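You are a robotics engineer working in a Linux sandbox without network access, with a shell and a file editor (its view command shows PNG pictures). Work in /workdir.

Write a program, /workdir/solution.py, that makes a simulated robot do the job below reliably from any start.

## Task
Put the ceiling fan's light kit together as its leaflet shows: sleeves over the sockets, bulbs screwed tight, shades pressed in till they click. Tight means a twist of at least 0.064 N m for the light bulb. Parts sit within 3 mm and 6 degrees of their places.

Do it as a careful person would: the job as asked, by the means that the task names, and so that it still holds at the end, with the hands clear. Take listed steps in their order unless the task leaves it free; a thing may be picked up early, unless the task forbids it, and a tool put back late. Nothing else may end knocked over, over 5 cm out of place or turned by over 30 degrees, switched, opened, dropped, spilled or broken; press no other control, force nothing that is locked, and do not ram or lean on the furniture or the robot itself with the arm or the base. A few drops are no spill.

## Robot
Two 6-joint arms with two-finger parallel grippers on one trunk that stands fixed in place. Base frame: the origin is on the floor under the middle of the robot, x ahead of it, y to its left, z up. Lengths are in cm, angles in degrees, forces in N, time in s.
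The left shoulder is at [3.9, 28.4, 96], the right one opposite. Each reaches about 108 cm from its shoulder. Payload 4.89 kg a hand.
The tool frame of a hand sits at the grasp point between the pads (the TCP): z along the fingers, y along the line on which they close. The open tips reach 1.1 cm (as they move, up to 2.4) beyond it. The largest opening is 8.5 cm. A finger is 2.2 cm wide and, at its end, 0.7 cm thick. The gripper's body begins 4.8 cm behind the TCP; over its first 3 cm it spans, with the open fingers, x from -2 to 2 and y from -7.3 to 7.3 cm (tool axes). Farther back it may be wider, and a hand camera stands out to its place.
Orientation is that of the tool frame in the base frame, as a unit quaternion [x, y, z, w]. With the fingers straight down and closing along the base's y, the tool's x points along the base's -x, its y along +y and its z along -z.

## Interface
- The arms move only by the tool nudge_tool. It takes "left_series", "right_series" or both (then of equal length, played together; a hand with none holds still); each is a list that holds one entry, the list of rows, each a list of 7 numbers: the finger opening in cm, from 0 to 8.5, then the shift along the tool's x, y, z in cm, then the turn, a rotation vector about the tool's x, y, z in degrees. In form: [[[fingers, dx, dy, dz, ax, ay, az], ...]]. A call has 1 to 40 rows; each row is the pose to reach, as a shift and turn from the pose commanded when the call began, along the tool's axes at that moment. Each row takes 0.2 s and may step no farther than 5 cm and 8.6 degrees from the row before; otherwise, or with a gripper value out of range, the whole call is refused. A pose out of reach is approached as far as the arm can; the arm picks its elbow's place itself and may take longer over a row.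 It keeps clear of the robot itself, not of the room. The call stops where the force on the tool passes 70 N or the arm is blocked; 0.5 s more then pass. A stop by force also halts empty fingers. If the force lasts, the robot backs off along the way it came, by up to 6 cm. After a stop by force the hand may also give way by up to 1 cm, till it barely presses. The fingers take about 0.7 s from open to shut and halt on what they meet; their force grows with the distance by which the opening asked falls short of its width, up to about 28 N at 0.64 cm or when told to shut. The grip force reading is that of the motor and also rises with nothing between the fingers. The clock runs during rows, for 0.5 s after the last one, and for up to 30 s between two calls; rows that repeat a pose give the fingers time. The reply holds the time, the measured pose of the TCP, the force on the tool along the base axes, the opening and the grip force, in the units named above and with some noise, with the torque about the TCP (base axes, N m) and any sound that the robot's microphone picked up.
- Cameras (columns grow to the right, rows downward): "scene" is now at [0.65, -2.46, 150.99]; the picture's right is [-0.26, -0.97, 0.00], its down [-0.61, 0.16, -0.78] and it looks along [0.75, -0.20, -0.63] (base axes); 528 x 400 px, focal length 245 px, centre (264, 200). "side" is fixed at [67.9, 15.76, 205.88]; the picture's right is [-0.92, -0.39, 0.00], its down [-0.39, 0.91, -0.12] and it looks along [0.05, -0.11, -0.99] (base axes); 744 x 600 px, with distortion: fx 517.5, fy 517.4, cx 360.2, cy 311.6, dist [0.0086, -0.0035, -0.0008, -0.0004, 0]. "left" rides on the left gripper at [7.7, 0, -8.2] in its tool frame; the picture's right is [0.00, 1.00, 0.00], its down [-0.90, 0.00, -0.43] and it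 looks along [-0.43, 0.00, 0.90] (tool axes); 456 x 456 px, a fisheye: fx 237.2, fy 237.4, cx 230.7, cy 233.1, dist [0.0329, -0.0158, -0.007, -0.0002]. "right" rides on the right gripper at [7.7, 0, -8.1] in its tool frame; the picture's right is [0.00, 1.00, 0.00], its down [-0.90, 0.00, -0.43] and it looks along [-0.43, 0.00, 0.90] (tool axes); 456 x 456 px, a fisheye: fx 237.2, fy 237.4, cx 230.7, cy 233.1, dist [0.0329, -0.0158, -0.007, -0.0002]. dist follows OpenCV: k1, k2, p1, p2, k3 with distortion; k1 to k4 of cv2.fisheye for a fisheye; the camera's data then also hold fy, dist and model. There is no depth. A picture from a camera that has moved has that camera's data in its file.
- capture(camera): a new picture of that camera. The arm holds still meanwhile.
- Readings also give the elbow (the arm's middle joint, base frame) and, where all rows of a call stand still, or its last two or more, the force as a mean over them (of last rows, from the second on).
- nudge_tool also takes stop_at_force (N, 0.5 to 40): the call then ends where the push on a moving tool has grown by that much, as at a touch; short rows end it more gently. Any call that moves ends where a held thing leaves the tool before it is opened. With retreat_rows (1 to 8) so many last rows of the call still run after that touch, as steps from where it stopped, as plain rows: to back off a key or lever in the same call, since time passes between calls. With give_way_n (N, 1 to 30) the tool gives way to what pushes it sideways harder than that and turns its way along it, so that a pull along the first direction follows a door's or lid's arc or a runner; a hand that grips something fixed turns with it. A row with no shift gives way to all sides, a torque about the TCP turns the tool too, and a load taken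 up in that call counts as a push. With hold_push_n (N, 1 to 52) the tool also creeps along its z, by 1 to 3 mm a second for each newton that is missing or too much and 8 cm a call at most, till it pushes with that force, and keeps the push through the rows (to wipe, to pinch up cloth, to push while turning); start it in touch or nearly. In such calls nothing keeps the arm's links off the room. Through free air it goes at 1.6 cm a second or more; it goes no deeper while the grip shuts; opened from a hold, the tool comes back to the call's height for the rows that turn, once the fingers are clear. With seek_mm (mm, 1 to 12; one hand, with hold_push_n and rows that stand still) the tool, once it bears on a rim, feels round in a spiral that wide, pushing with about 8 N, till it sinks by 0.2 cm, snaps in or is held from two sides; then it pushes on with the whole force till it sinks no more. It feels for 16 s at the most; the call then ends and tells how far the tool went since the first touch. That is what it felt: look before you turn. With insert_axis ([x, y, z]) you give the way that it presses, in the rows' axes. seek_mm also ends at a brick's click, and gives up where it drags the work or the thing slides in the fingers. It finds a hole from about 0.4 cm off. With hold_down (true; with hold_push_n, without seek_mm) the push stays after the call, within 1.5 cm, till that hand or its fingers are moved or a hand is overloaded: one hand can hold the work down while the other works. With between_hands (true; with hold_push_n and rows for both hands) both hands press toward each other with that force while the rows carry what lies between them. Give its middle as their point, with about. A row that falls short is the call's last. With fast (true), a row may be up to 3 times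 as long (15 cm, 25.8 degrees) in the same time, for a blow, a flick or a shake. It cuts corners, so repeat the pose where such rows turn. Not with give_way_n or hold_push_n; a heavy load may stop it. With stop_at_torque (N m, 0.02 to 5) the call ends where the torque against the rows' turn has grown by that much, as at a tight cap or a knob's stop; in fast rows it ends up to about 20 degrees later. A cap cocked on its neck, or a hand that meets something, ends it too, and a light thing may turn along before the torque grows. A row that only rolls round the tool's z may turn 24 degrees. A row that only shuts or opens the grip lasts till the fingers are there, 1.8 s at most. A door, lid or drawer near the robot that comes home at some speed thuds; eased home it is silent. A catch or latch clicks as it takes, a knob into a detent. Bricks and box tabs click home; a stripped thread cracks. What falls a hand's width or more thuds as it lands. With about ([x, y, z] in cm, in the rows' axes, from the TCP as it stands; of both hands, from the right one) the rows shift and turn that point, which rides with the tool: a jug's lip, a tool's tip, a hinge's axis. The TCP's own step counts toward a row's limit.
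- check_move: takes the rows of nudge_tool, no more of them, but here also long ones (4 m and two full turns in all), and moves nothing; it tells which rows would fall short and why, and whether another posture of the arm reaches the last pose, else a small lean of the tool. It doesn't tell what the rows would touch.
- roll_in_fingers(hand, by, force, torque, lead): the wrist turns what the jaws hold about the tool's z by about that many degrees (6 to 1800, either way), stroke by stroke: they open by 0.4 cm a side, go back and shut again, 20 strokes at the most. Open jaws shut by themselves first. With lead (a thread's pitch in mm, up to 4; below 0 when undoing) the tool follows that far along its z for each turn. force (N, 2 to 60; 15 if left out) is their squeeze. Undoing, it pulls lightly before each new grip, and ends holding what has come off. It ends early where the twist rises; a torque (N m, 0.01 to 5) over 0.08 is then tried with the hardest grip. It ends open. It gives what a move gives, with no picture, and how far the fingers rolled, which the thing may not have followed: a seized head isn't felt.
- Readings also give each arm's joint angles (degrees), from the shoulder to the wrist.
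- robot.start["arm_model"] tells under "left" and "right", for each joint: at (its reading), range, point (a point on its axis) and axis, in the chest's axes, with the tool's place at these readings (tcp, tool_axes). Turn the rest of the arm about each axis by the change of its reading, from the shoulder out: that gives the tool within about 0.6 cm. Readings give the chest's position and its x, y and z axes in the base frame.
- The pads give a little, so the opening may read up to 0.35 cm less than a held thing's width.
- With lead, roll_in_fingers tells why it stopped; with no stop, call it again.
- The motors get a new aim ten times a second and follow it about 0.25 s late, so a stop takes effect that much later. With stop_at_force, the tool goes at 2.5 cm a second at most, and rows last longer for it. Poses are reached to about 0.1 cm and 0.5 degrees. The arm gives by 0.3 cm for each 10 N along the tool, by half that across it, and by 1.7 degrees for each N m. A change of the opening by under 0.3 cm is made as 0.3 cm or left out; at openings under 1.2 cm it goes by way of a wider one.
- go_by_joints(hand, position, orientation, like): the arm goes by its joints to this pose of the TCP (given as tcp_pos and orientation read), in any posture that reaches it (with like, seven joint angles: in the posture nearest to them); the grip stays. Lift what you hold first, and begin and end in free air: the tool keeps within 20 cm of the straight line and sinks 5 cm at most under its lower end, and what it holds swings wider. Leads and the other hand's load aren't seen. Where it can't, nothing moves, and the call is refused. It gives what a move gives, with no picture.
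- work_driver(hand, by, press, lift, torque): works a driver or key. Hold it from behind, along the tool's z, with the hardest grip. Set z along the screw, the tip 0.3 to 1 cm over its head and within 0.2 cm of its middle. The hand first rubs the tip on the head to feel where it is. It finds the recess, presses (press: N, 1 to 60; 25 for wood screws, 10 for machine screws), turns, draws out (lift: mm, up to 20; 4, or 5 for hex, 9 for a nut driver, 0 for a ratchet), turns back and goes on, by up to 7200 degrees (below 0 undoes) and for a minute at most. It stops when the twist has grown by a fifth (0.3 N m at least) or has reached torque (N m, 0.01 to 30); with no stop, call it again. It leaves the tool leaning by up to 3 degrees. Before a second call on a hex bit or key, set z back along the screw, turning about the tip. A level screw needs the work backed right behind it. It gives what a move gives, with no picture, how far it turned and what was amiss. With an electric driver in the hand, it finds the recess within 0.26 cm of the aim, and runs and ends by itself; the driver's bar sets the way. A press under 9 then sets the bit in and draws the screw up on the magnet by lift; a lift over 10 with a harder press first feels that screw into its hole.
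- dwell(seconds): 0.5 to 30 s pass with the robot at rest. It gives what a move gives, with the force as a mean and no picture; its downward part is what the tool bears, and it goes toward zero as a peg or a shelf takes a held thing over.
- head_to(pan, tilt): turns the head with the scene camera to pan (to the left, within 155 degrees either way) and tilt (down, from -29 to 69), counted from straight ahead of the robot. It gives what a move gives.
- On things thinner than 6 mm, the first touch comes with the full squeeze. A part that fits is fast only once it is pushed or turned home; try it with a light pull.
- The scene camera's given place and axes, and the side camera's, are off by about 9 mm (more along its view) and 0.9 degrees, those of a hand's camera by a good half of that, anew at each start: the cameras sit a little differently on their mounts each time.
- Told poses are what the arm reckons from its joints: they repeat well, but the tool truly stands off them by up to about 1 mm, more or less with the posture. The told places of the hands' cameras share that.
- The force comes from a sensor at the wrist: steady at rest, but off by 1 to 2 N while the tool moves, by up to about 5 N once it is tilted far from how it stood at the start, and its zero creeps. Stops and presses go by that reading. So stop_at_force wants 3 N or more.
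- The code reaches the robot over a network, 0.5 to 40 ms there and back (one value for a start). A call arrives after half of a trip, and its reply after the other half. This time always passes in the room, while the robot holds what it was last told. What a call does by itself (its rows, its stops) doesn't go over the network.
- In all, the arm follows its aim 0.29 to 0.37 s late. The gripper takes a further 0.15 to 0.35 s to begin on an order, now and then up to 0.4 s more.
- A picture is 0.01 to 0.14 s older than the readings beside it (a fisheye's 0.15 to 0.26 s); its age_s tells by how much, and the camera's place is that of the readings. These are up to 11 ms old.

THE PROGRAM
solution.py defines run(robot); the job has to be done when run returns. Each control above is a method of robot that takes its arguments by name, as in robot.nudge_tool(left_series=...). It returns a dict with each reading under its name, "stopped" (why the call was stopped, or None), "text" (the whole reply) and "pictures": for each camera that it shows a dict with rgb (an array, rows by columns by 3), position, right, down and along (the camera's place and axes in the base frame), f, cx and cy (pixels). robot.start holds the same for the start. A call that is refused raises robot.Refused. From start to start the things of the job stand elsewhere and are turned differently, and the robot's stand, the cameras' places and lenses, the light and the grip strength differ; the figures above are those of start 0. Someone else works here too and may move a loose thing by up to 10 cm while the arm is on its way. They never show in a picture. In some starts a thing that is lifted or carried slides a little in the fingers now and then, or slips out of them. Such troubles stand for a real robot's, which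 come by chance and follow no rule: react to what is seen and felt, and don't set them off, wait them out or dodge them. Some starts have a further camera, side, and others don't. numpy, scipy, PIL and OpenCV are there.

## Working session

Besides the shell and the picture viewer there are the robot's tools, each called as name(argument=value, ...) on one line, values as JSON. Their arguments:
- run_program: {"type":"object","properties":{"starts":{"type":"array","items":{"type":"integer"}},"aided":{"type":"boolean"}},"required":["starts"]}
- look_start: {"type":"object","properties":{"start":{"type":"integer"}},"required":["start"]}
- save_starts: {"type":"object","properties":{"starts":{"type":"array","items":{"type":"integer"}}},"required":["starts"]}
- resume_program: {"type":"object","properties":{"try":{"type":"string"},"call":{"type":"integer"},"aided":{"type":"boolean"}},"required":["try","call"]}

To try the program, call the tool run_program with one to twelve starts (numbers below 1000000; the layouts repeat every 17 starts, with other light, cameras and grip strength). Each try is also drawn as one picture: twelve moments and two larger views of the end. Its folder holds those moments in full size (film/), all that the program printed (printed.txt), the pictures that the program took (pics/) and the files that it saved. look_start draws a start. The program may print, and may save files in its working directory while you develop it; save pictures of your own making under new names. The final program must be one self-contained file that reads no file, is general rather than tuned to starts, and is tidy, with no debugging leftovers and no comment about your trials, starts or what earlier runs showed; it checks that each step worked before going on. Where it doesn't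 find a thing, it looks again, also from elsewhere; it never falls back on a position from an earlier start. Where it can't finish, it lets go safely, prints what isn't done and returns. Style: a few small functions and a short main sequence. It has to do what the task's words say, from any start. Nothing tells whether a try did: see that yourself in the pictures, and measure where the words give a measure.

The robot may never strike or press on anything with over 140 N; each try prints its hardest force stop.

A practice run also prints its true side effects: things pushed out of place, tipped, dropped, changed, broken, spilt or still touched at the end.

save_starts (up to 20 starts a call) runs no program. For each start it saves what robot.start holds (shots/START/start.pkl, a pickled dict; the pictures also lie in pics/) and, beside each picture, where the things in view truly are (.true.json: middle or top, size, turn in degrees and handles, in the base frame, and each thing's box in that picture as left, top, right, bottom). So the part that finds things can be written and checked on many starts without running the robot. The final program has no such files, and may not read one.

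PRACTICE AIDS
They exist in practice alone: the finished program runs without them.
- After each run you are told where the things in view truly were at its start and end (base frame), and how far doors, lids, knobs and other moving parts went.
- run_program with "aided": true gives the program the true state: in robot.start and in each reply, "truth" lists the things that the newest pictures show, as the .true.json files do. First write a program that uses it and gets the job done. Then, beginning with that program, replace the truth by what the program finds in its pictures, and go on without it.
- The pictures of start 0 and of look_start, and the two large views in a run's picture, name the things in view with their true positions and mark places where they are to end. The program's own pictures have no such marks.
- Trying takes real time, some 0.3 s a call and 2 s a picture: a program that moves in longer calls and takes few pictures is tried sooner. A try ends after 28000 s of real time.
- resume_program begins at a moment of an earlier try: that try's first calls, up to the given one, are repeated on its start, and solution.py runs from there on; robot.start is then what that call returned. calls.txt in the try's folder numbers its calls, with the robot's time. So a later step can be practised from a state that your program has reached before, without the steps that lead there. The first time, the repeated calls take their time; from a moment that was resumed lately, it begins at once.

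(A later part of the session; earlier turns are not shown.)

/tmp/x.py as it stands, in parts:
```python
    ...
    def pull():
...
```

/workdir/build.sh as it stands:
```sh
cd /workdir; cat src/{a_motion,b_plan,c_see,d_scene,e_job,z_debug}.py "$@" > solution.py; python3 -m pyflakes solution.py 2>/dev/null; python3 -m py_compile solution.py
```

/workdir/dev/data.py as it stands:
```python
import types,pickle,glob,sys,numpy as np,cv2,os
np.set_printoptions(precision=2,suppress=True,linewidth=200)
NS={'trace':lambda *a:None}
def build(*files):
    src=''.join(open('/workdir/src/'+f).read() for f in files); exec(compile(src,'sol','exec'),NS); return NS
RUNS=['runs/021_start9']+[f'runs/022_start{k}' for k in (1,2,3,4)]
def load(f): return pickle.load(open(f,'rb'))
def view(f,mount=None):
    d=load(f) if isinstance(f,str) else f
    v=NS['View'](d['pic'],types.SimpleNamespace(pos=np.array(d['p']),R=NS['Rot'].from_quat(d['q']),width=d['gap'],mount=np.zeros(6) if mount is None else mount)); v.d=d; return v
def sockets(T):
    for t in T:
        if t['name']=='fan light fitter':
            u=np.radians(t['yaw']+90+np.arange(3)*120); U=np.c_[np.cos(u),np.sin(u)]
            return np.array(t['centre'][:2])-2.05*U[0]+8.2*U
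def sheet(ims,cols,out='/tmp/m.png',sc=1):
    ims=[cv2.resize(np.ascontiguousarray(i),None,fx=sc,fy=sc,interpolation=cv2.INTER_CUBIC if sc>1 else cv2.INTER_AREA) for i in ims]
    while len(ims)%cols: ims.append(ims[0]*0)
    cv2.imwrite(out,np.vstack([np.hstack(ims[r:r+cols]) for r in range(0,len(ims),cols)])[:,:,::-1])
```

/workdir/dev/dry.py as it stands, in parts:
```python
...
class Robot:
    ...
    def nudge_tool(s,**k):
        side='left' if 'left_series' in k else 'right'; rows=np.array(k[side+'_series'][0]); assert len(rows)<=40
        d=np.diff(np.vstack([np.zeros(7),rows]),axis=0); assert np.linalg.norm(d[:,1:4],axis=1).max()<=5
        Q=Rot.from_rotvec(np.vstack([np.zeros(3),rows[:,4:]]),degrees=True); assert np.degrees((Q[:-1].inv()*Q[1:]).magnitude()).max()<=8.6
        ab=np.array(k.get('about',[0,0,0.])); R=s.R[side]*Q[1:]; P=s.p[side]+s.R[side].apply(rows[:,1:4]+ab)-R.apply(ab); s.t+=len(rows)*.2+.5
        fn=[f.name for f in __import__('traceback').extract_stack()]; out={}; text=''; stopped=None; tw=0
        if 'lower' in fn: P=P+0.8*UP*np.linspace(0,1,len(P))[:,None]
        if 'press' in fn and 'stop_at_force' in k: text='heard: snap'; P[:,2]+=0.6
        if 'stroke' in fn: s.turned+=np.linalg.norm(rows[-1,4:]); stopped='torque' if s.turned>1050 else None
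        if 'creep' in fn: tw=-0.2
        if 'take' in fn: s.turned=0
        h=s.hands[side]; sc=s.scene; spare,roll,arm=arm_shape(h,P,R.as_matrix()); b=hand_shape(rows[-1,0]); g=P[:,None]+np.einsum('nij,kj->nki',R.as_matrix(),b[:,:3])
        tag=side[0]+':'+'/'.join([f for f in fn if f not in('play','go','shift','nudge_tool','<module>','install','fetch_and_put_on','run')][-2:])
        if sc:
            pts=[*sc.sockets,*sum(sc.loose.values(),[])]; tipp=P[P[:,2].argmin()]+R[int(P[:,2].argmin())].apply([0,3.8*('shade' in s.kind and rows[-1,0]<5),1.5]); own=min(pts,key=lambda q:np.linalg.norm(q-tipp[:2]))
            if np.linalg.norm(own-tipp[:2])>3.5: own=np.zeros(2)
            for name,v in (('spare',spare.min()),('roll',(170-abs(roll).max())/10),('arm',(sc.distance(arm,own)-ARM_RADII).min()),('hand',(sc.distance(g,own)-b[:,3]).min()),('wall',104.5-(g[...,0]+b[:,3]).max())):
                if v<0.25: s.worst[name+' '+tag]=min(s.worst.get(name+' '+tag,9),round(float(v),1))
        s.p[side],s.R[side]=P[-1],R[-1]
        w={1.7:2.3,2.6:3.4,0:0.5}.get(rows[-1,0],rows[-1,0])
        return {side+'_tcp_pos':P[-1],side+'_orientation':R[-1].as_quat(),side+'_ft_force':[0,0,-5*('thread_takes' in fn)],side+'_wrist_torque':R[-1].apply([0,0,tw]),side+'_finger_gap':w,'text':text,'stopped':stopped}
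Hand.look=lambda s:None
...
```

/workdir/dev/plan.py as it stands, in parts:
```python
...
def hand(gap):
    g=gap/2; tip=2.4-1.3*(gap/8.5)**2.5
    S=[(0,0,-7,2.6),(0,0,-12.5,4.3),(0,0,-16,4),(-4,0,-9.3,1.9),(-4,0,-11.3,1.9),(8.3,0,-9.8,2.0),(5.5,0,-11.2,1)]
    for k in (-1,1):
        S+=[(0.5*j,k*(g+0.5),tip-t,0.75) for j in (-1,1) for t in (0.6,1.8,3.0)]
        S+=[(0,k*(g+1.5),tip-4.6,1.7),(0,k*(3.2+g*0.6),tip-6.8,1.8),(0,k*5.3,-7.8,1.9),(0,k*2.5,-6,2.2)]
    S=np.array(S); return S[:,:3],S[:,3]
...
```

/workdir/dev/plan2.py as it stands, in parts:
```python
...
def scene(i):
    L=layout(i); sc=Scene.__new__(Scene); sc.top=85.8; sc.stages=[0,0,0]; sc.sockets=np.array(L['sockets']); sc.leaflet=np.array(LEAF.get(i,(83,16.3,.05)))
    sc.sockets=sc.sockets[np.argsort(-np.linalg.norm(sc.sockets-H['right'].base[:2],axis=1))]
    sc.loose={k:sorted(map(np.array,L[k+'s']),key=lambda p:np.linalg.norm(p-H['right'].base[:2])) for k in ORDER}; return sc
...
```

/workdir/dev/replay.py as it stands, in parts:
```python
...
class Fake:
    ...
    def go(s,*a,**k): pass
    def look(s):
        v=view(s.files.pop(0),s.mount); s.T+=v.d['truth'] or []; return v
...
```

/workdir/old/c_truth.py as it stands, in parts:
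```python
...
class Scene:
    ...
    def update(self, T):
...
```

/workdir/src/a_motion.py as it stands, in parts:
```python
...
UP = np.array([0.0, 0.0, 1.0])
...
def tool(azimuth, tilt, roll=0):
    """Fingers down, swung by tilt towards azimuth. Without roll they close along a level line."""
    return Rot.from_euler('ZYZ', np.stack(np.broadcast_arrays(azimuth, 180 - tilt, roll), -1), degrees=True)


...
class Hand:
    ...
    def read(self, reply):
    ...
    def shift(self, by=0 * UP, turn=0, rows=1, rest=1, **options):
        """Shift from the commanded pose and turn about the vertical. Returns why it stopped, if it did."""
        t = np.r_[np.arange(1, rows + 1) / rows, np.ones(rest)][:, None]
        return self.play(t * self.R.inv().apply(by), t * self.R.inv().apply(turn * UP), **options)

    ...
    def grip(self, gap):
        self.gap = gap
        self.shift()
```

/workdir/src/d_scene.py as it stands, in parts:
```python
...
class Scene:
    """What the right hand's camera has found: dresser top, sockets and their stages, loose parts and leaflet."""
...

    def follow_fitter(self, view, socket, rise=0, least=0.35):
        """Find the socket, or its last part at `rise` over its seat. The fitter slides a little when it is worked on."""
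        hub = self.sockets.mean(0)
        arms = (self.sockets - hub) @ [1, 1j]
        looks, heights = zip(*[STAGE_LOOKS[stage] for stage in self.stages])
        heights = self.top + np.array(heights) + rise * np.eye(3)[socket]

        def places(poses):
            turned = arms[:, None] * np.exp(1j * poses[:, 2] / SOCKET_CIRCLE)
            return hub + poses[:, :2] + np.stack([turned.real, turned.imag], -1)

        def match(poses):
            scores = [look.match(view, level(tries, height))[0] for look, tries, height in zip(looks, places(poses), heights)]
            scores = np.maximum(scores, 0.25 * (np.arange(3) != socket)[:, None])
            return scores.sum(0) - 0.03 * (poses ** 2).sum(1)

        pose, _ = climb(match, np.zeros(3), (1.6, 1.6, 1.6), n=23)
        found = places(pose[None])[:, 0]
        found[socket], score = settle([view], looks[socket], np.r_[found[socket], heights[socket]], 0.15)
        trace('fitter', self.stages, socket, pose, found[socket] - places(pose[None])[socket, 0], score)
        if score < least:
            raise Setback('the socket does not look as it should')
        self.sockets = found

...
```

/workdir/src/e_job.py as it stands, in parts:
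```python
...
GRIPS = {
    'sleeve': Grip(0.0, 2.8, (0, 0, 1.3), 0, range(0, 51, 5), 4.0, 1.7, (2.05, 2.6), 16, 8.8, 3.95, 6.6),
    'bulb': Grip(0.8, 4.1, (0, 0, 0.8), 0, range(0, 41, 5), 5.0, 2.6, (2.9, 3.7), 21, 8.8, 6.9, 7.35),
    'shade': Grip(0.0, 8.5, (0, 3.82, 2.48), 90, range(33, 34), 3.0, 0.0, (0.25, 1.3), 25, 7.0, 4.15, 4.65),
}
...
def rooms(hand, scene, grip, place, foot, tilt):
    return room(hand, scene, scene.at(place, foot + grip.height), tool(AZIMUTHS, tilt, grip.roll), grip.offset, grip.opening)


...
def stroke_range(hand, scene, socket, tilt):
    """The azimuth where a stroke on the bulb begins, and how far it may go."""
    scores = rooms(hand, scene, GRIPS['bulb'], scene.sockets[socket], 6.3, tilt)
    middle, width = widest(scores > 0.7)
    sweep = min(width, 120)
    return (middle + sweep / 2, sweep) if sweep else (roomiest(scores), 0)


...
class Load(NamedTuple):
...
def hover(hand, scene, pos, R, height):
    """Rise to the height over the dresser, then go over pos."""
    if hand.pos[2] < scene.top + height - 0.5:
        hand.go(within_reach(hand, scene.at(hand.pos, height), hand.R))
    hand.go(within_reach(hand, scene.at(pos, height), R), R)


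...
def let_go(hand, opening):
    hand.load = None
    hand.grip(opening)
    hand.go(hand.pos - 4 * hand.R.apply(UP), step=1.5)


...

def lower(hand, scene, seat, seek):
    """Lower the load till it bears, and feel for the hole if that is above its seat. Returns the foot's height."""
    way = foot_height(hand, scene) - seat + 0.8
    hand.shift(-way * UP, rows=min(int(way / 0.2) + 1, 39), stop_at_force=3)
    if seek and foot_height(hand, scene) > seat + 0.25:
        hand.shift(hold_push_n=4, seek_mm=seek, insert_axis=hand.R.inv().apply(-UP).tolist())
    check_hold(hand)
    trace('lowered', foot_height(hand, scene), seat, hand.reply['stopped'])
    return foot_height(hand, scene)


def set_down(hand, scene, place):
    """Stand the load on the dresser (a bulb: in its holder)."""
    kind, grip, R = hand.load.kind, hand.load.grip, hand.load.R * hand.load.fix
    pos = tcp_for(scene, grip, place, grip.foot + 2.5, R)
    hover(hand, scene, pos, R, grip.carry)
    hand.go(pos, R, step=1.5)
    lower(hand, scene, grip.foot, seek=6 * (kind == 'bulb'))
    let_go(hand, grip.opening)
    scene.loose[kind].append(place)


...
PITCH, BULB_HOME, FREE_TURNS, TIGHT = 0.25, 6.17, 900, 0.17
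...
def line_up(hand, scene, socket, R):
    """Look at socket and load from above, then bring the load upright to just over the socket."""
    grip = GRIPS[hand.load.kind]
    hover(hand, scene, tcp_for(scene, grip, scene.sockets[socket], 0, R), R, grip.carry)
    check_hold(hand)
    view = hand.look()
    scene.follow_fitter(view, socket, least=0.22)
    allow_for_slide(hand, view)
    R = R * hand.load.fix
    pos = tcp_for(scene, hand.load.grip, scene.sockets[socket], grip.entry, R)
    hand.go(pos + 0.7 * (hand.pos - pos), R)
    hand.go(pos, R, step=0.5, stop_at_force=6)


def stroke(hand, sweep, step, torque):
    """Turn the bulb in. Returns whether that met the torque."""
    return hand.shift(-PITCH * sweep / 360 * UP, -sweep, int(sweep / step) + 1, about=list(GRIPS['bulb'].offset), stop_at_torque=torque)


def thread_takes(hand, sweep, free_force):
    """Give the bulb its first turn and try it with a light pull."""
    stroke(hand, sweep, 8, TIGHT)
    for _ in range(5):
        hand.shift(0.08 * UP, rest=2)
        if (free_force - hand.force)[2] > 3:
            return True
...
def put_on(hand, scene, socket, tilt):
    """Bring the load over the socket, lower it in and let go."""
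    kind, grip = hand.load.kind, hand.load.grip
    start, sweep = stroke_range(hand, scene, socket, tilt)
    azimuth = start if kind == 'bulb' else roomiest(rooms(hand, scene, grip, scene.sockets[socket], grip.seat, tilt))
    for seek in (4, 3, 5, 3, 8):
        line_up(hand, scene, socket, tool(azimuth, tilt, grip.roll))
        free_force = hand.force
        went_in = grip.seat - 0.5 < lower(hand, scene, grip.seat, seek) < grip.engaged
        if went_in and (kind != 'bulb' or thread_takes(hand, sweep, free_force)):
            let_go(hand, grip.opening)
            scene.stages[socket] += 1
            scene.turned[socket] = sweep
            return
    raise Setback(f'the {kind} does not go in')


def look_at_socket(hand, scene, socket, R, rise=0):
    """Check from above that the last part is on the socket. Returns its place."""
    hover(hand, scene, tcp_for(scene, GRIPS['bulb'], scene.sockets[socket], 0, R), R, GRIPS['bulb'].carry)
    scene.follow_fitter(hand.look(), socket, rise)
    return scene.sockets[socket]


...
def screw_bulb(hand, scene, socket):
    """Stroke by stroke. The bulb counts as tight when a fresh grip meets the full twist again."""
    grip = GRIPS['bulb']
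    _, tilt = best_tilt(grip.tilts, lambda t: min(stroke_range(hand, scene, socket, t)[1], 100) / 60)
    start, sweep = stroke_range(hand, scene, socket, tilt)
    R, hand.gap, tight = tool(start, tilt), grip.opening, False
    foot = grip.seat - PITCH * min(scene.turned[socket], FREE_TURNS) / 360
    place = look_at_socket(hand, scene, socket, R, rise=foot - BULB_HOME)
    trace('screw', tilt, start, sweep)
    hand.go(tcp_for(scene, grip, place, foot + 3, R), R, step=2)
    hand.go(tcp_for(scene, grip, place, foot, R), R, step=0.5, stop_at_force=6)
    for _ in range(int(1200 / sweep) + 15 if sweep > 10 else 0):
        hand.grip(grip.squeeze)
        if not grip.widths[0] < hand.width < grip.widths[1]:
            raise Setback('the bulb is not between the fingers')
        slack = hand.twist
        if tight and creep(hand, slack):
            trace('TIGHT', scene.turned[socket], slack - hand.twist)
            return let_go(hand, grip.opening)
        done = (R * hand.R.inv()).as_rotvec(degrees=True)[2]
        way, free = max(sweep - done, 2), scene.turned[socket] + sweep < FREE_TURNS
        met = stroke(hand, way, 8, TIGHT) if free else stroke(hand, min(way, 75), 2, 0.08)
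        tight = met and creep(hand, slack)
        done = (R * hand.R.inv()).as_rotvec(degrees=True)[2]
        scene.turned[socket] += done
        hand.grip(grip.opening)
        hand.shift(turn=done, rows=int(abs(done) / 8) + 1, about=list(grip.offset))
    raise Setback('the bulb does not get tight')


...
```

```bash
cd /workdir && show(){ awk -v a=$2 -v b=$3 '/^[0-9]+ /{n=$1} n>=a && n<=b' runs/$1/log.txt | cut -c1-170; }; echo 57; show 036_start57 242 264; echo 58; show 036_start58 301 322; echo 55; show 036_start55 129 150
```

```text
57
242 t474 r put_on/line_up/go [77.87 -12.51 99.61] zyz [149 171  74] F [-0.5  0.3 -0.2] tw -0.03 w 3.44 
243 t477 r put_on/lower/shift [77.89 -12.52 98.37] zyz [149 171  74] F [-0.3  0.4  0.6] tw -0.02 w 3.44  the force on the tool changed by as much as was asked; the comman
244 t487 r put_on/lower/shift [78.33 -12.48 97.76] zyz [150 172  75] F [-0.5  0.2  1.5] tw -0.01 w 3.44  it sank and bears again, or is held from two sides; the commanded
>> lowered 6.96 6.90 stopped in row 2 (right hand): it sank and bears again, or is held from two sides; the commanded pose is now the measured one
245 t491 r thread_takes/stroke/shift [78.04 -12.61 97.75] zyz [ 31 172  76] F [-3.1 -3.   1.5] tw -0.03 w 3.44 
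246 t492 r put_on/thread_takes/shift [78.13 -12.56 97.76] zyz [ 31 172  76] F [-2.8 -2.4  0. ] tw -0.03 w 3.44 
247 t493 r put_on/thread_takes/shift [78.13 -12.56 97.76] zyz [ 31 172  76] F [-2.7 -2.7 -0.6] tw -0.03 w 3.44 
248 t494 r put_on/thread_takes/shift [78.13 -12.54 97.82] zyz [ 31 172  76] F [-2.2 -2.2 -1.2] tw -0.03 w 3.44 
249 t495 r put_on/thread_takes/shift [78.13 -12.56 98.01] zyz [ 31 172  76] F [-0.8 -0.4 -0.3] tw 0.00 w 3.44 
250 t497 r put_on/thread_takes/shift [78.21 -12.51 98.12] zyz [ 31 172  76] F [-1.1 -0.8  0.2] tw 0.02 w 3.44 
251 t498 r line_up/hover/go [78.16 -12.51 106.84] zyz [ 31 172  76] F [-0.2 -0.3 -0.4] tw -0.01 w 3.44 
252 t503 r line_up/hover/go [77.76 -12.52 106.94] zyz [127 180  53] F [-0.1  0.  -0.9] tw -0.01 w 3.44 
253 picture 253_put_on_line_up
>> fitter (2, 1, 1) 1 [0.01 0.33 -0.38] [-0.02 -0.05] 0.60
>> slide [0.00 0.00 0.00] [-9.50 1.02 0.00]
254 t506 r put_on/line_up/go [77.93 -12.38 104.73] zyz [ 82 170   7] F [-0.9 -0.4 -0.4] tw -0.01 w 3.44 
255 t509 r put_on/line_up/go [78.14 -12.23 99.57] zyz [ 85 171  10] F [-0.8 -0.2  0. ] tw -0.02 w 3.44 
256 t511 r put_on/lower/shift [78.16 -12.14 97.98] zyz [ 84 171   9] F [-0.5  0.  -0.6] tw 0.02 w 3.44  the force on the tool changed by as much as was asked; the command
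257 t519 r put_on/lower/shift [77.92 -12.01 97.76] zyz [ 83 170   8] F [-1.3 -0.2  0.3] tw 0.01 w 3.44  it sank and bears again, or is held from two sides; the commanded 
>> lowered 6.96 6.90 stopped in row 2 (right hand): it sank and bears again, or is held from two sides; the commanded pose is now the measured one
258 t523 r thread_takes/stroke/shift [77.80 -11.69 97.69] zyz [-35 170  10] F [-2.4  4.5 -1.4] tw -0.04 w 3.44 
259 t524 r put_on/thread_takes/shift [77.81 -11.69 97.69] zyz [-35 170  10] F [-1.7  3.2 -3.2] tw -0.04 w 3.44 
260 t526 r let_go/grip/shift [77.81 -11.69 97.69] zyz [-35 170  10] F [ 0.1 -0.4 -0.7] tw -0.03 w 4.96 
261 t528 r put_on/let_go/go [77.27 -11.38 101.64] zyz [-37 170   8] F [-0.3  0.1 -0.9] tw -0.01 w 4.96 
262 t529 r look_at_socket/hover/go [77.27 -11.39 106.99] zyz [-37 170   8] F [ 0.2 -0.2 -0.8] tw -0.01 w 4.96 
263 t534 r look_at_socket/hover/go [78.13 -12.00 106.88] zyz [ 56 180 -19] F [-0.4  0.3 -0.4] tw -0.00 w 4.96 
264 picture 264_screw_bulb_look_at_socket
>> fitter (2, 2, 1) 1 [-0.11 0.07 0.09] [-0.05 -0.02] 0.71
>> screw 0 75.00 120
58
301 t679 r put_on/line_up/go [78.85 -11.53 99.40] zyz [ 65 155 -11] F [-1.5 -0.7 -1.3] tw -0.02 w 3.36 
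302 t682 r put_on/lower/shift [78.88 -11.53 98.07] zyz [ 65 155 -11] F [-1.1 -0.5  0.1] tw -0.01 w 3.36  the force on the tool changed by as much as was asked; the comman
303 t692 r put_on/lower/shift [79.32 -11.15 97.62] zyz [ 66 155 -10] F [-0.8 -0.7 -0.6] tw -0.02 w 3.32  it sank and bears again, or is held from two sides; the commanded
>> lowered 6.98 6.90 stopped in row 2 (right hand): it sank and bears again, or is held from two sides; the commanded pose is now the measured one
304 t696 r thread_takes/stroke/shift [79.06 -10.49 97.59] zyz [-54 155 -11] F [-4.7  1.1  2.8] tw -0.09 w 3.32 
305 t697 r put_on/thread_takes/shift [79.10 -10.49 97.59] zyz [-55 155 -11] F [-4.9  1.4  0.9] tw -0.10 w 3.32 
306 t698 r put_on/thread_takes/shift [79.11 -10.50 97.59] zyz [-54 155 -11] F [-4.7  1.3  1. ] tw -0.09 w 3.32 
307 t700 r put_on/thread_takes/shift [79.11 -10.50 97.64] zyz [-54 155 -11] F [-3.6  1.1 -0.7] tw -0.08 w 3.32 
308 t701 r put_on/thread_takes/shift [79.12 -10.53 97.84] zyz [-54 155 -11] F [-4.   1.6  0.1] tw -0.08 w 3.32 
309 t702 r put_on/thread_takes/shift [79.18 -10.55 97.97] zyz [-54 155 -10] F [-0.6  2.2  0.9] tw 0.02 w 3.32 
310 t704 r line_up/hover/go [79.23 -10.58 106.73] zyz [-54 155 -10] F [ 0.   1.6 -0.6] tw 0.01 w 3.32 
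311 t709 r line_up/hover/go [78.82 -11.49 106.84] zyz [ 75 155   0] F [-1.  -0.4 -1.3] tw 0.01 w 3.32 
312 picture 312_put_on_line_up
>> fitter (2, 2, 1) 2 [-0.00 0.70 -0.81] [0.03 -0.02] 0.82
>> slide [0.00 0.00 0.00] [-1.38 7.67 0.00]
313 t712 r put_on/line_up/go [78.95 -11.05 104.58] zyz [ 62 151 -14] F [-1.5 -0.9 -1.1] tw -0.00 w 3.32 
314 t715 r put_on/line_up/go [79.17 -10.11 99.39] zyz [ 61 151 -15] F [-2.  -1.  -1.2] tw -0.03 w 3.32 
315 t718 r put_on/lower/shift [79.18 -10.12 97.88] zyz [ 61 151 -15] F [-1.5 -0.1 -0.1] tw -0.05 w 3.32  the force on the tool changed by as much as was asked; the comman
316 t728 r put_on/lower/shift [79.53 -9.49 97.40] zyz [ 60 150 -17] F [-1.7 -0.1  0.2] tw -0.05 w 3.36  it sank and bears again, or is held from two sides; the commanded 
>> lowered 6.79 6.90 stopped in row 2 (right hand): it sank and bears again, or is held from two sides; the commanded pose is now the measured one
317 t732 r thread_takes/stroke/shift [79.56 -8.90 97.28] zyz [-61 150 -18] F [-0.7 -0.8  0.2] tw 0.01 w 3.36 
318 t734 r put_on/thread_takes/shift [79.58 -8.87 97.28] zyz [-61 150 -18] F [-2.1  0.  -1.3] tw 0.04 w 3.36 
319 t735 r put_on/thread_takes/shift [79.58 -8.87 97.28] zyz [-61 150 -18] F [-1.7  0.  -1.3] tw 0.04 w 3.36 
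320 t736 r put_on/thread_takes/shift [79.59 -8.82 97.31] zyz [-60 150 -18] F [-0.7  3.1 -5.7] tw 0.03 w 3.36 
321 t739 r let_go/grip/shift [79.58 -8.82 97.29] zyz [-60 150 -18] F [0.  2.1 0.3] tw 0.04 w 5.04 
322 t741 r put_on/let_go/go [78.55 -7.10 100.98] zyz [-60 150 -18] F [ 0.5  2.4 -0.1] tw 0.07 w 5.04 
55
129 t273 r put_on/line_up/go [89.76 -17.94 99.51] zyz [ 77 175   2] F [-0.9  0.4  0.5] tw -0.00 w 3.43 
130 t276 r put_on/lower/shift [89.80 -17.92 97.72] zyz [ 74 175  -1] F [ 0.6 -0.5 -5.7] tw 0.01 w 3.43  the force on the tool changed by as much as was asked; the command
>> lowered 7.07 6.90 stopped in row 10 (right hand): the force on the tool changed by as much as was asked; the commanded pose now lies on the row's line, as far along as
131 t280 r thread_takes/stroke/shift [89.71 -17.86 97.89] zyz [-47 175  -2] F [-0.3 -0.4  0. ] tw 0.01 w 3.43 
132 t281 r put_on/thread_takes/shift [89.70 -17.87 97.99] zyz [-47 175  -2] F [-1.  -0.1 -0.4] tw -0.00 w 3.43 
133 t282 r put_on/thread_takes/shift [89.72 -17.85 98.08] zyz [-47 175  -2] F [-0.7 -0.1 -0.4] tw 0.02 w 3.43 
134 t283 r put_on/thread_takes/shift [89.70 -17.86 98.15] zyz [-47 175  -2] F [-1.  -0.2 -0.9] tw 0.03 w 3.43 
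135 t284 r put_on/thread_takes/shift [89.69 -17.88 98.24] zyz [-47 175  -2] F [-0.8 -0.4 -1.1] tw 0.01 w 3.43 
136 t286 r put_on/thread_takes/shift [89.69 -17.88 98.24] zyz [-47 175  -2] F [-0.6 -0.3 -0.8] tw 0.02 w 3.43 
137 t287 r line_up/hover/go [87.23 -18.57 106.83] zyz [-49 175  -4] F [-0.6 -0.9  0. ] tw 0.01 w 3.43 
138 t292 r line_up/hover/go [87.22 -18.71 106.74] zyz [ 73 175  -3] F [-0.6 -0.2  0.2] tw 0.00 w 3.43 
139 picture 139_put_on_line_up
>> fitter (1, 1, 1) 0 [0.27 0.20 -0.23] [-0.09 -0.01] 0.63
>> slide [0.00 0.00 0.00] [3.79 -2.19 0.00]
140 t295 r put_on/line_up/go [88.03 -18.45 104.58] zyz [123 179  48] F [-0.4 -0.4  0.4] tw 0.02 w 3.43 
141 t299 r put_on/line_up/go [89.89 -17.94 99.40] zyz [139 178  64] F [-0.7 -0.5 -0.3] tw -0.00 w 3.43 
142 t301 r put_on/lower/shift [89.99 -17.92 97.76] zyz [136 178  60] F [ 0.1  0.  -5.8] tw -0.00 w 3.43  the force on the tool changed by as much as was asked; the comman
>> lowered 7.11 6.90 stopped in row 10 (right hand): the force on the tool changed by as much as was asked; the commanded pose now lies on the row's line, as far along as
143 t305 r thread_takes/stroke/shift [89.86 -17.93 98.00] zyz [ 11 178  56] F [-0.6 -0.4 -0.3] tw 0.00 w 3.43 
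144 t306 r put_on/thread_takes/shift [89.87 -17.90 98.08] zyz [ 11 178  56] F [-0.8 -0.5 -0.3] tw 0.00 w 3.43 
145 t308 r put_on/thread_takes/shift [89.87 -17.90 98.08] zyz [ 11 178  56] F [-0.8 -0.7 -0.3] tw 0.00 w 3.43 
146 t309 r put_on/thread_takes/shift [89.85 -17.94 98.18] zyz [ 11 178  56] F [-0.8 -0.5  0. ] tw 0.00 w 3.43 
147 t310 r put_on/thread_takes/shift [89.88 -17.92 98.26] zyz [ 11 178  56] F [-0.2 -0.4  0.7] tw 0.02 w 3.43 
148 t311 r put_on/thread_takes/shift [89.87 -17.93 98.35] zyz [ 11 178  56] F [ 0.  -1.   0.3] tw 0.01 w 3.43 
149 t313 r line_up/hover/go [86.86 -18.81 106.82] zyz [ 11 178  56] F [-0.7 -0.1 -0.4] tw 0.02 w 3.43 
150 t318 r line_up/hover/go [87.27 -18.71 106.69] zyz [ 76 175   1] F [-1.1 -0.2  0.2] tw 0.01 w 3.43 
```

```bash
cd /workdir && cp -r src old/src_036 && python3 - <<'EOF'
import re
p='src/e_job.py'; s=open(p).read()
def rep(a,b):
    global s
    assert s.count(a)==1,(s.count(a),a)
    s=s.replace(a,b)
rep("0, range(0, 51, 5), 4.0, 1.7","0, range(10, 51, 5), 4.0, 1.7")
rep("scene.sockets[socket], 6.3, tilt)","scene.sockets[socket], 7.5, tilt)")
rep("""    scores = rooms(hand, scene, GRIPS['bulb'], scene.sockets[socket], 7.5, tilt)
""","""    scores = np.minimum(*[rooms(hand, scene, GRIPS['bulb'], scene.sockets[socket], foot, tilt) for foot in (6.3, 7.5)])
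""")
rep("    hand.go(hand.pos - 4 * hand.R.apply(UP), step=1.5)\n","    hand.shift(-4 * hand.R.apply(UP), rows=3, rest=2)\n")
rep("""    hover(hand, scene, pos, R, grip.carry)
    hand.go(pos, R, step=1.5)
    lower(""","""    hover(hand, scene, pos, R, grip.carry)
    hand.shift(pos - hand.pos, rows=30, stop_at_force=6)
    lower(""")
rep("""    hand.go(pos + 0.7 * (hand.pos - pos), R)
""","""    hover(hand, scene, pos, R, grip.carry - 1)
""")
rep("scene.follow_fitter(view, socket, least=0.22)","scene.follow_fitter(view, socket, least=0.22)")
rep('''def stroke(hand, sweep, step, torque):
    """Turn the bulb in. Returns whether that met the torque."""
    return hand.shift(-PITCH * sweep / 360 * UP, -sweep, int(sweep / step) + 1, about=list(GRIPS['bulb'].offset), stop_at_torque=torque)


def thread_takes(hand, sweep, free_force):
    """Give the bulb its first turn and try it with a light pull."""
    stroke(hand, sweep, 8, TIGHT)
    for _ in range(5):
        hand.shift(0.08 * UP, rest=2)
''','''def stroke(hand, sweep, step, **options):
    """Turn the bulb in, following its thread. Returns why it stopped, if it did."""
    return hand.shift(-PITCH * sweep / 360 * UP, -sweep, int(sweep / step) + 1, about=list(GRIPS['bulb'].offset), **options)


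def caught(hand, free_force):
    """Try the load with a light pull. If the socket doesn't hold it, this draws it out."""
    for _ in range(12):
        hand.shift(0.1 * UP, rest=2)
''')
rep("""        if went_in and (kind != 'bulb' or thread_takes(hand, sweep, free_force)):
""","""        if went_in and kind == 'bulb':
            stroke(hand, sweep, 8, **pushing_down(hand))
        if went_in and kind != 'bulb' or caught(hand, free_force):
""")
rep("""        hand.shift(hold_push_n=4, seek_mm=seek, insert_axis=hand.R.inv().apply(-UP).tolist())
""","""        hand.shift(seek_mm=seek, **pushing_down(hand))
""")
rep('''def lower(hand, scene, seat, seek):''','''def pushing_down(hand):
    return dict(hold_push_n=4, insert_axis=hand.R.inv().apply(-UP).tolist())


def lower(hand, scene, seat, seek):''')
rep("met = stroke(hand, way, 8, TIGHT) if free else stroke(hand, min(way, 75), 2, 0.08)",
    "met = stroke(hand, way, 8, stop_at_torque=TIGHT) if free else stroke(hand, min(way, 75), 2, stop_at_torque=0.08)")
rep("    scene.follow_fitter(hand.look(), socket, rise)\n","    scene.follow_fitter(hand.look(), socket, 0.3 if scene.stages[socket] == 1 else 0.45, rise)\n")
open(p,'w').write(s)
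p='src/d_scene.py'; s=open(p).read()
rep("def follow_fitter(self, view, socket, rise=0, least=0.35):","def follow_fitter(self, view, socket, least, rise=0):")
open(p,'w').write(s)
p='dev/dry.py'; s=open(p).read()
s=s.replace("'thread_takes' in fn","'caught' in fn")
open(p,'w').write(s)
EOF
bash build.sh; time python3 dev/dry.py 2>&1 | cut -c1-330; cat dev/replay.py | head -30
```

```text
0 736s cpu 7 1.3@10 1.3@10 -3.0@45 ('hand over', np.float64(-1.619110483301399), np.float64(35.0), array([94.8,  8.8]), np.float64(1.2999999999999998)) 1.3@0 [0:75,120] 1.3@0 [0:75,120] 1.3@5 [0:75,120] 1.3@33 p20 1.3@33 p20 1.3@33 p20 {'hand l:take/hover': -0.4, 'arm l:hand_over/take': -1.6, 'hand l:hand_over/take': -0.4, 'arm 
1 690s cpu 4 1.3@10 1.3@15 0.6@35 1.3@5 [10:78,120] 1.3@5 [0:75,120] 1.3@15 [0:75,120] 1.3@33 p20 1.3@33 p20 1.3@33 p20 {'hand r:take': 0.2, 'hand r:take/grip': 0.2}
2 688s cpu 4 1.3@10 1.3@10 1.3@20 1.3@10 [15:74,120] 1.3@0 [0:75,120] 1.3@0 [0:75,120] 1.3@33 p20 1.3@33 p20 1.3@33 p20 {}
3 682s cpu 4 1.3@10 1.3@15 1.3@35 1.3@15 [20:75,110] 1.3@0 [0:75,120] 1.3@10 [0:75,120] 1.3@33 p20 1.3@33 p20 1.3@33 p20 {}
4 675s cpu 4 1.3@10 1.3@10 1.3@30 1.3@5 [5:75,120] 1.3@0 [0:75,120] 1.3@15 [0:75,120] 1.3@33 p20 1.3@33 p20 1.3@33 p20 {}
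5 690s cpu 4 1.3@10 1.3@15 1.3@20 1.3@10 [15:75,120] 1.3@0 [0:75,120] 1.3@5 [0:75,120] 1.3@33 p20 1.3@33 p20 1.3@33 p20 {}
6 677s cpu 4 1.3@10 1.3@10 1.3@10 1.3@5 [5:74,120] 1.3@0 [0:75,120] 1.3@5 [0:75,120] 1.3@33 p20 1.3@33 p20 1.3@33 p20 {}
7 686s cpu 4 1.3@15 1.3@10 0.7@20 1.3@15 [20:70,102] 1.3@10 [0:75,120] 1.3@25 [0:75,120] 1.3@33 p20 1.3@33 p20 1.3@33 p20 {}
8 677s cpu 4 1.3@10 1.3@10 1.3@25 1.3@0 [0:75,120] 1.3@0 [0:75,120] 1.3@15 [0:75,120] 1.3@33 p20 1.3@33 p20 1.3@33 p20 {}
9 689s cpu 4 1.3@15 1.3@10 1.3@35 1.3@20 [25:68,102] 1.3@0 [0:75,120] 1.3@5 [0:75,120] 1.3@33 p20 1.3@33 p20 1.3@33 p20 {}
10 683s cpu 4 1.3@10 1.3@15 1.3@35 1.3@10 [10:70,110] 1.3@0 [0:75,120] 1.3@10 [0:75,120] 1.3@33 p20 1.3@33 p20 1.3@33 p20 {}
11 689s cpu 4 1.3@20 1.3@15 1.0@30 1.3@25 [30:68,100] 1.3@0 [0:75,120] 1.3@15 [0:75,120] 1.3@33 p20 1.3@33 p20 1.3@33 p20 {}
12 680s cpu 4 1.3@10 1.3@10 0.7@35 1.3@0 [0:75,120] 1.3@0 [0:75,120] 1.3@10 [0:75,120] 1.3@33 p20 1.3@33 p20 1.3@33 p20 {}
13 695s cpu 4 1.3@15 1.3@10 1.3@35 1.3@20 [30:70,112] 1.3@10 [15:80,118] 1.3@5 [0:75,120] 1.3@33 p20 1.3@33 p20 1.3@33 p20 {}
14 677s cpu 4 1.3@10 1.3@10 0.8@40 1.3@5 [5:79,120] 1.3@5 [0:75,120] 1.3@20 [0:75,120] 1.3@33 p20 1.3@33 p20 1.3@33 p20 {}
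15 681s cpu 4 1.3@10 1.3@10 1.3@15 1.3@15 [20:70,110] 1.3@0 [0:75,120] 1.3@10 [0:75,120] 1.3@33 p20 1.3@33 p20 1.3@33 p20 {}
16 694s cpu 5 1.3@10 1.3@10 1.1@25 1.3@10 [15:72,115] 1.3@5 [10:84,120] 1.3@20 [0:75,120] 1.3@33 p20 1.3@33 p20 1.3@33 p20 {}
import sys,time; sys.path.insert(0,'dev')
from data import *
globals().update(build('a_motion.py','b_plan.py','c_see.py','d_scene.py'))
class Fake:
    def __init__(s,run): s.files=sorted(glob.glob(run+'/*.pkl')); s.mount=np.zeros(6); s.base=np.array([6,-42,96.]); s.pos=np.array([60,-20,117.]); s.R=tool(0,0); s.T=[]
    def go(s,*a,**k): pass
    def look(s):
        v=view(s.files.pop(0),s.mount); s.T+=v.d['truth'] or []; return v
def trace(*a):
    if a[0] in LOOKS: print('  ',a[0],' '.join(f'{p[0]:.0f},{p[1]:.0f}:{s:.2f}' for p,s in a[1][:5]))
    elif a[0]=='calibrated': print('  cal',*a[1:5])
    else: print('  ',*a)
NS['trace']=trace
if __name__=='__main__':
  for run in sys.argv[1:]:
    h=Fake(run); t=time.time(); print(run); sc=Scene(h); sc.explore()
    S=sockets(h.T); e=np.array([p-S[np.linalg.norm(S-p,axis=1).argmin()] for p in sc.sockets]); off=e.mean(0)
    out=[]
    for k,n in dict(sleeve='socket sleeve',bulb='light bulb',shade='bell shade').items():
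        P=np.array([t['centre'][:2] for t in h.T if t['name']==n]); out.append(np.array([np.linalg.norm(P+off-p,axis=1).min() for p in sc.loose[k]]))
    print('   top',round(sc.top,2),'off',off,*out,round(time.time()-t))
    pickle.dump(dict(top=sc.top,sockets=sc.sockets,loose=sc.loose,leaflet=sc.leaflet,mount=h.mount),open(run+'/scene.pk','wb'))
real	1m17.011s
user	1m16.393s
sys	0m0.219s
```

```bash
cd /workdir && sed -i 's/hover(hand, scene, pos, R, grip.carry - 1)/hover(hand, scene, pos, R, grip.carry)/' src/e_job.py && python3 dev/replay.py runs/036_start55 runs/036_start50 2>&1 | grep -E "top|runs" ; grep -E "^>> (fitter|chosen|screw)" runs/036_start55/log.txt | sed -n 10,14p; sed -n '/^13[01]\./p;/^ *13[01] /p' runs/036_start55/calls.txt | cut -c1-200; head -3 runs/036_start55/calls.txt | cut -c1-200
cat > dev/t19.py <<'EOF'

def restore(robot, run, stages):
    left, right = Hand(robot, 'left'), Hand(robot, 'right'); d = pickle.load(open(f'/workdir/runs/{run}/scene.pk', 'rb'))
    scene = Scene(right); right.mount[:] = d.pop('mount'); scene.__dict__.update(d); scene.stages = stages; scene.surveys = 1
    return left, right, scene
def run(robot):
    x = robot.start['right_tcp_pos'][0]
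    left, right, scene = restore(robot, '036_start55' if x < 92 else '036_start50', [1, 1, 1])
    scene.loose['sleeve'] = []
    right.gap = 2.6; right.load = Load('bulb', GRIPS['bulb'], scene.loose['bulb'].pop(), tool(4, 0), Rot.identity())
    sweep = 120 if x < 92 else 85
    stroke(right, sweep, 8, **pushing_down(right))
    print(right.reply['text'][:600])
    ok = caught(right, np.array([-0.5, 0.4, 0.0])); print('caught', ok)
    if ok:
        let_go(right, 5.0); scene.stages[0] = 2; scene.turned[0] = sweep
        screw_bulb(right, scene, 0); look_at_socket(right, scene, 0, right.R)
EOF
bash build.sh dev/t19.py
```

```text
runs/036_start55
>> fitter (1, 1, 0) 2 [-0.00 -0.01 -0.09] [0.01 0.01] 0.97
>> fitter (1, 1, 1) 2 [0.09 0.12 -0.02] [-0.08 -0.01] 0.80
>> chosen bulb 0 1.30 5 [73.62 5.03]
>> fitter (1, 1, 1) 0 [-0.01 -0.10 0.01] [0.05 -0.03] 0.63
>> fitter (1, 1, 1) 0 [0.27 0.20 -0.23] [-0.09 -0.01] 0.63
130 275.7 s nudge_tool
131 279.7 s nudge_tool
1 2.2 s nudge_tool
2 3.6 s nudge_tool
3 6.7 s nudge_tool
```

resume_program(try="036_start55", call=130, aided=true)

```text
start 55: the program crashed; ended at 276 s after 0 calls; force stops 0; side effects: fan bulb0 is still touched; picture: runs/037_start55/film.png
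truly, at the start (base frame, cm): fan light fitter middle [83.4, -17.1, 89.6], turned -98.0 degrees; socket sleeve middle [71.2, 14.4, 87.5], turned 31.0 degrees; socket sleeve middle [80.1, 13.2, 87.5], turned 0.0 degrees; socket sleeve middle [98.1, 0.7, 87.5], turned -3.0 degrees; light bulb middle [73.5, 4.9, 90.5], turned 6.0 degrees; bell shade middle [76.9, -36.9, 90.2], turned -2.0 degrees; light bulb middle [80.0, 5.6, 90.5], turned 6.0 degrees; bell shade middle [92.9, -36.9, 90.2], turned -5.0 degrees; light bulb middle [86.5, 6.3, 90.5], turned 6.0 degrees; bell shade middle [81.5, -53.1, 90.2], turned -24.0 degrees
truly, at the end (base frame, cm): fan light fitter middle [83.7, -17.0, 89.6], turned -100.0 degrees; socket sleeve middle [89.9, -18.0, 91.6], turned 35.0 degrees; socket sleeve middle [78.9, -9.0, 91.6], turned -45.0 degrees; socket sleeve middle [76.5, -22.9, 91.6], turned -8.0 degrees; light bulb middle [89.8, -18.0, 96.7], turned 75.0 degrees; bell shade middle [76.9, -36.9, 90.2], turned -2.0 degrees; light bulb middle [80.0, 5.6, 90.5], turned 6.0 degrees; bell shade middle [92.9, -36.9, 90.2], turned -5.0 degrees; light bulb middle [86.5, 6.3, 90.5], turned 6.0 degrees; bell shade middle [81.5, -53.1, 90.2], turned -24.0 degrees; bulb holder middle [80.0, 5.6, 86.9], turned -84.0 degrees; hall chest first centre drawer middle [79.9, -3.0, 72.1], slid to 0.0 (shut 0.0, open 30.0); hall chest first right drawer middle [79.9, -45.0, 72.1], slid to 0.0 (shut 0.0, open 30.0)
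truly, parts that move: hall chest first right drawer slides from 0 (shut) to 300 (open) mm: 0 at the start, 0 to 0 on the way, 0 at the end; hall chest first centre drawer slides from 0 (shut) to 300 (open) mm: 0 at the start, 0 to 0 on the way, 0 at the end; hall chest first left drawer slides from 0 (shut) to 300 (open) mm: 0 at the start, 0 to 0 on the way, 0 at the end; hall chest second centre drawer slides from 0 (shut) to 300 (open) mm: 0 at the start, 0 to 0 on the way, 0 at the end; hall chest second left drawer slides from 0 (shut) to 300 (open) mm: 0 at the start, 0 to 0 on the way, 0 at the end
Traceback (most recent call last):
  File "solution.py", line 942, in run
    left, right, scene = restore(robot, '036_start55' if x < 92 else '036_start50', [1, 1, 1])
                         ~~~~~~~^^^^^^^^^^^^^^^^^^^^^^^^^^^^^^^^^^^^^^^^^^^^^^^^^^^^^^^^^^^^^^
  File "solution.py", line 937, in restore
    left, right = Hand(robot, 'left'), Hand(robot, 'right'); d = pickle.load(open(f'/workdir/runs/{run}/scene.pk', 'rb'))
                                                                             ~~~~^^^^^^^^^^^^^^^^^^^^^^^^^^^^^^^^^^^^^^^
FileNotFoundError: [Errno 2] No such file or directory: '/workdir/runs/036_start55/scene.pk'
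```

```bash
cd /workdir && python3 dev/replay.py runs/036_start55 2>&1 | tail -8 | cut -c1-200
```

```text
   bulb 74,5:0.56 80,6:0.55 86,6:0.55 98,-36:0.25 86,-55:0.23
   sleeve 80,13:0.50 71,14:0.46 98,1:0.32 63,32:0.12 63,28:0.09
   leaflet [82.46 16.24  0.09] 0.7456219
Traceback (most recent call last):
  File "/workdir/dev/replay.py", line 17, in <module>
    S=sockets(h.T); e=np.array([p-S[np.linalg.norm(S-p,axis=1).argmin()] for p in sc.sockets]); off=e.mean(0)
                                                   ~^~
TypeError: unsupported operand type(s) for -: 'NoneType' and 'float'
```

```bash
cd /workdir && python3 - <<'EOF'
p='dev/replay.py'; s=open(p).read()
s=s.replace("    S=sockets(h.T); e=","    pickle.dump(dict(top=sc.top,sockets=sc.sockets,loose=sc.loose,leaflet=sc.leaflet,mount=h.mount),open(run+'/scene.pk','wb'))\n    if not h.T: continue\n    S=sockets(h.T); e=")
open(p,'w').write(s)
EOF
python3 dev/replay.py runs/036_start55 runs/036_start50 2>&1 | grep -E "runs|cal|Err"; ls runs/036_start5[05]/scene.pk; sed -i "s/scene.loose\['sleeve'\] = \[\]/scene.loose['sleeve'] = []; scene.sockets += [0.25, 0.1] if x < 92 else [0, 0]/" dev/t19.py; bash build.sh dev/t19.py
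```

```text
runs/036_start55
  cal 33 0.31265155476989026 [ 0.76 -0.46  1.19] [0.35 0.61 0.43]
runs/036_start50
  cal 34 0.26779588458890946 [-0.3  -0.16  0.91] [ 0.01  0.25 -0.44]
runs/036_start50/scene.pk
runs/036_start55/scene.pk
```

resume_program(try="036_start55", call=130, aided=true)

```text
start 55: the program ran to its end; ended at 453 s after 85 calls; force stops 0; side effects: none; picture: runs/038_start55/film.png
truly, at the start (base frame, cm): fan light fitter middle [83.4, -17.1, 89.6], turned -98.0 degrees; socket sleeve middle [71.2, 14.4, 87.5], turned 31.0 degrees; socket sleeve middle [80.1, 13.2, 87.5], turned 0.0 degrees; socket sleeve middle [98.1, 0.7, 87.5], turned -3.0 degrees; light bulb middle [73.5, 4.9, 90.5], turned 6.0 degrees; bell shade middle [76.9, -36.9, 90.2], turned -2.0 degrees; light bulb middle [80.0, 5.6, 90.5], turned 6.0 degrees; bell shade middle [92.9, -36.9, 90.2], turned -5.0 degrees; light bulb middle [86.5, 6.3, 90.5], turned 6.0 degrees; bell shade middle [81.5, -53.1, 90.2], turned -24.0 degrees
truly, at the end (base frame, cm): fan light fitter middle [83.8, -16.9, 89.6], turned -99.0 degrees; socket sleeve middle [89.9, -17.9, 91.5], turned 35.0 degrees; socket sleeve middle [79.0, -8.9, 91.5], turned -44.0 degrees; socket sleeve middle [76.6, -22.9, 91.5], turned -8.0 degrees; light bulb middle [89.9, -17.9, 96.0], turned 74.0 degrees; bell shade middle [76.9, -36.9, 90.2], turned -2.0 degrees; light bulb middle [80.0, 5.6, 90.5], turned 6.0 degrees; bell shade middle [92.9, -36.9, 90.2], turned -5.0 degrees; light bulb middle [86.5, 6.3, 90.5], turned 6.0 degrees; bell shade middle [81.5, -53.1, 90.2], turned -24.0 degrees; bulb holder middle [80.0, 5.6, 86.9], turned -84.0 degrees; hall chest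 first centre drawer middle [79.9, -3.0, 72.1], slid to 0.0 (shut 0.0, open 30.0); hall chest first right drawer middle [79.9, -45.0, 72.1], slid to 0.0 (shut 0.0, open 30.0)
truly, parts that move: hall chest first centre drawer slides from 0 (shut) to 300 (open) mm: 0 at the start, 0 to 0 on the way, 0 at the end; hall chest first right drawer slides from 0 (shut) to 300 (open) mm: 0 at the start, 0 to 0 on the way, 0 at the end
time_s: 279.7
left_tcp_pos: [44.97, 42.0, 119.02]
left_orientation: [-0.001, 1.0, 0.0, -0.001]
left_ft_force: [-0.8, 0.2, 0.4]
left_wrist_torque: [-0.03, -0.1, -0.01]
left_finger_gap: 8.5
left_grip_force: 0.0
left_joint angles: [-20.1, -16.5, 0.0, 96.9, 80.4, 90.0, -20.1]
left_elbow: [-5.09, 37.21, 136.79]
right_tcp_pos: [89.8, -17.94, 97.63]
right_orientation: [0.383, 0.923, -0.017, 0.041]
right_ft_force: [0.3, -2.9, 4.4]
right_wrist_torque: [0.09, -0.04, 0.02]
right_finger_gap: 3.43
right_grip_force: 34.6
right_joint angles: [8.3, 58.0, 0.0, 28.1, 89.2, 94.1, 53.3]
right_elbow: [41.61, -36.1
caught True
```

resume_program(try="036_start50", call=96, aided=true)

```text
start 50: the program ran to its end; ended at 375 s after 73 calls; force stops 0; side effects: none; picture: runs/039_start50/film.png
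truly, at the start (base frame, cm): fan light fitter middle [87.8, -14.4, 89.6], turned -121.0 degrees; socket sleeve middle [73.2, 16.1, 87.5], turned -8.0 degrees; socket sleeve middle [80.1, 13.9, 87.5], turned 29.0 degrees; socket sleeve middle [86.8, 10.9, 87.5], turned -31.0 degrees; light bulb middle [76.9, 4.5, 90.5], turned -2.0 degrees; bell shade middle [76.8, -36.5, 90.2], turned -13.0 degrees; light bulb middle [83.4, 4.2, 90.5], turned -2.0 degrees; bell shade middle [95.2, -40.3, 90.2], turned 10.0 degrees; light bulb middle [89.9, 4.0, 90.5], turned -2.0 degrees; bell shade middle [88.3, -55.2, 90.2], turned 0.0 degrees
truly, at the end (base frame, cm): fan light fitter middle [88.3, -15.4, 89.6], turned -120.0 degrees; socket sleeve middle [93.7, -18.4, 91.5], turned -24.0 degrees; socket sleeve middle [86.4, -6.1, 91.5], turned 17.0 degrees; socket sleeve middle [79.4, -18.4, 91.5], turned -34.0 degrees; light bulb middle [93.7, -18.4, 96.0], turned 58.0 degrees; bell shade middle [76.8, -36.5, 90.2], turned -13.0 degrees; light bulb middle [83.4, 4.2, 90.5], turned -2.0 degrees; bell shade middle [95.2, -40.3, 90.2], turned 10.0 degrees; light bulb middle [89.9, 4.0, 90.5], turned -2.0 degrees; bell shade middle [88.3, -55.2, 90.2], turned 0.0 degrees; bulb holder middle [83.4, 4.2, 86.9], turned -92.0 degrees; hall chest first centre drawer middle [79.9, -3.0, 72.1], slid to 0.0 (shut 0.0, open 30.0); hall chest first right drawer middle [79.9, -45.0, 72.1], slid to 0.0 (shut 0.0, open 30.0)
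truly, parts that move: hall chest first right drawer slides from 0 (shut) to 300 (open) mm: 0 at the start, 0 to 0 on the way, 0 at the end; hall chest first centre drawer slides from 0 (shut) to 300 (open) mm: 0 at the start, 0 to 0 on the way, 0 at the end; hall chest first left drawer slides from 0 (shut) to 300 (open) mm: 0 at the start, 0 to 0 on the way, 0 at the end; hall chest second centre drawer slides from 0 (shut) to 300 (open) mm: 0 at the start, 0 to 0 on the way, 0 at the end; hall chest second left drawer slides from 0 (shut) to 300 (open) mm: 0 at the start, 0 to 0 on the way, 0 at the end
time_s: 206.5
left_tcp_pos: [44.95, 41.99, 119.02]
left_orientation: [0.001, 1.0, 0.001, 0.001]
left_ft_force: [0.1, 1.0, 0.9]
left_wrist_torque: [-0.14, 0.03, 0.02]
left_finger_gap: 8.53
left_grip_force: 0.2
left_joint angles: [-20.1, -16.5, 0.0, 97.0, 80.6, 90.0, -20.1]
left_elbow: [-5.12, 37.21, 136.7]
right_tcp_pos: [93.56, -18.33, 97.63]
right_orientation: [0.237, 0.967, -0.02, 0.094]
right_ft_force: [4.8, 0.7, 4.2]
right_wrist_torque: [-0.15, 0.13, 0.0]
right_finger_gap: 3.46
right_grip_force: 31.2
right_joint angles: [8.3, 61.4, 0.0, 23.6, 94.1, 96.2, 35.4]
right_elbow: [42.79, -35.9, 1
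caught True
```

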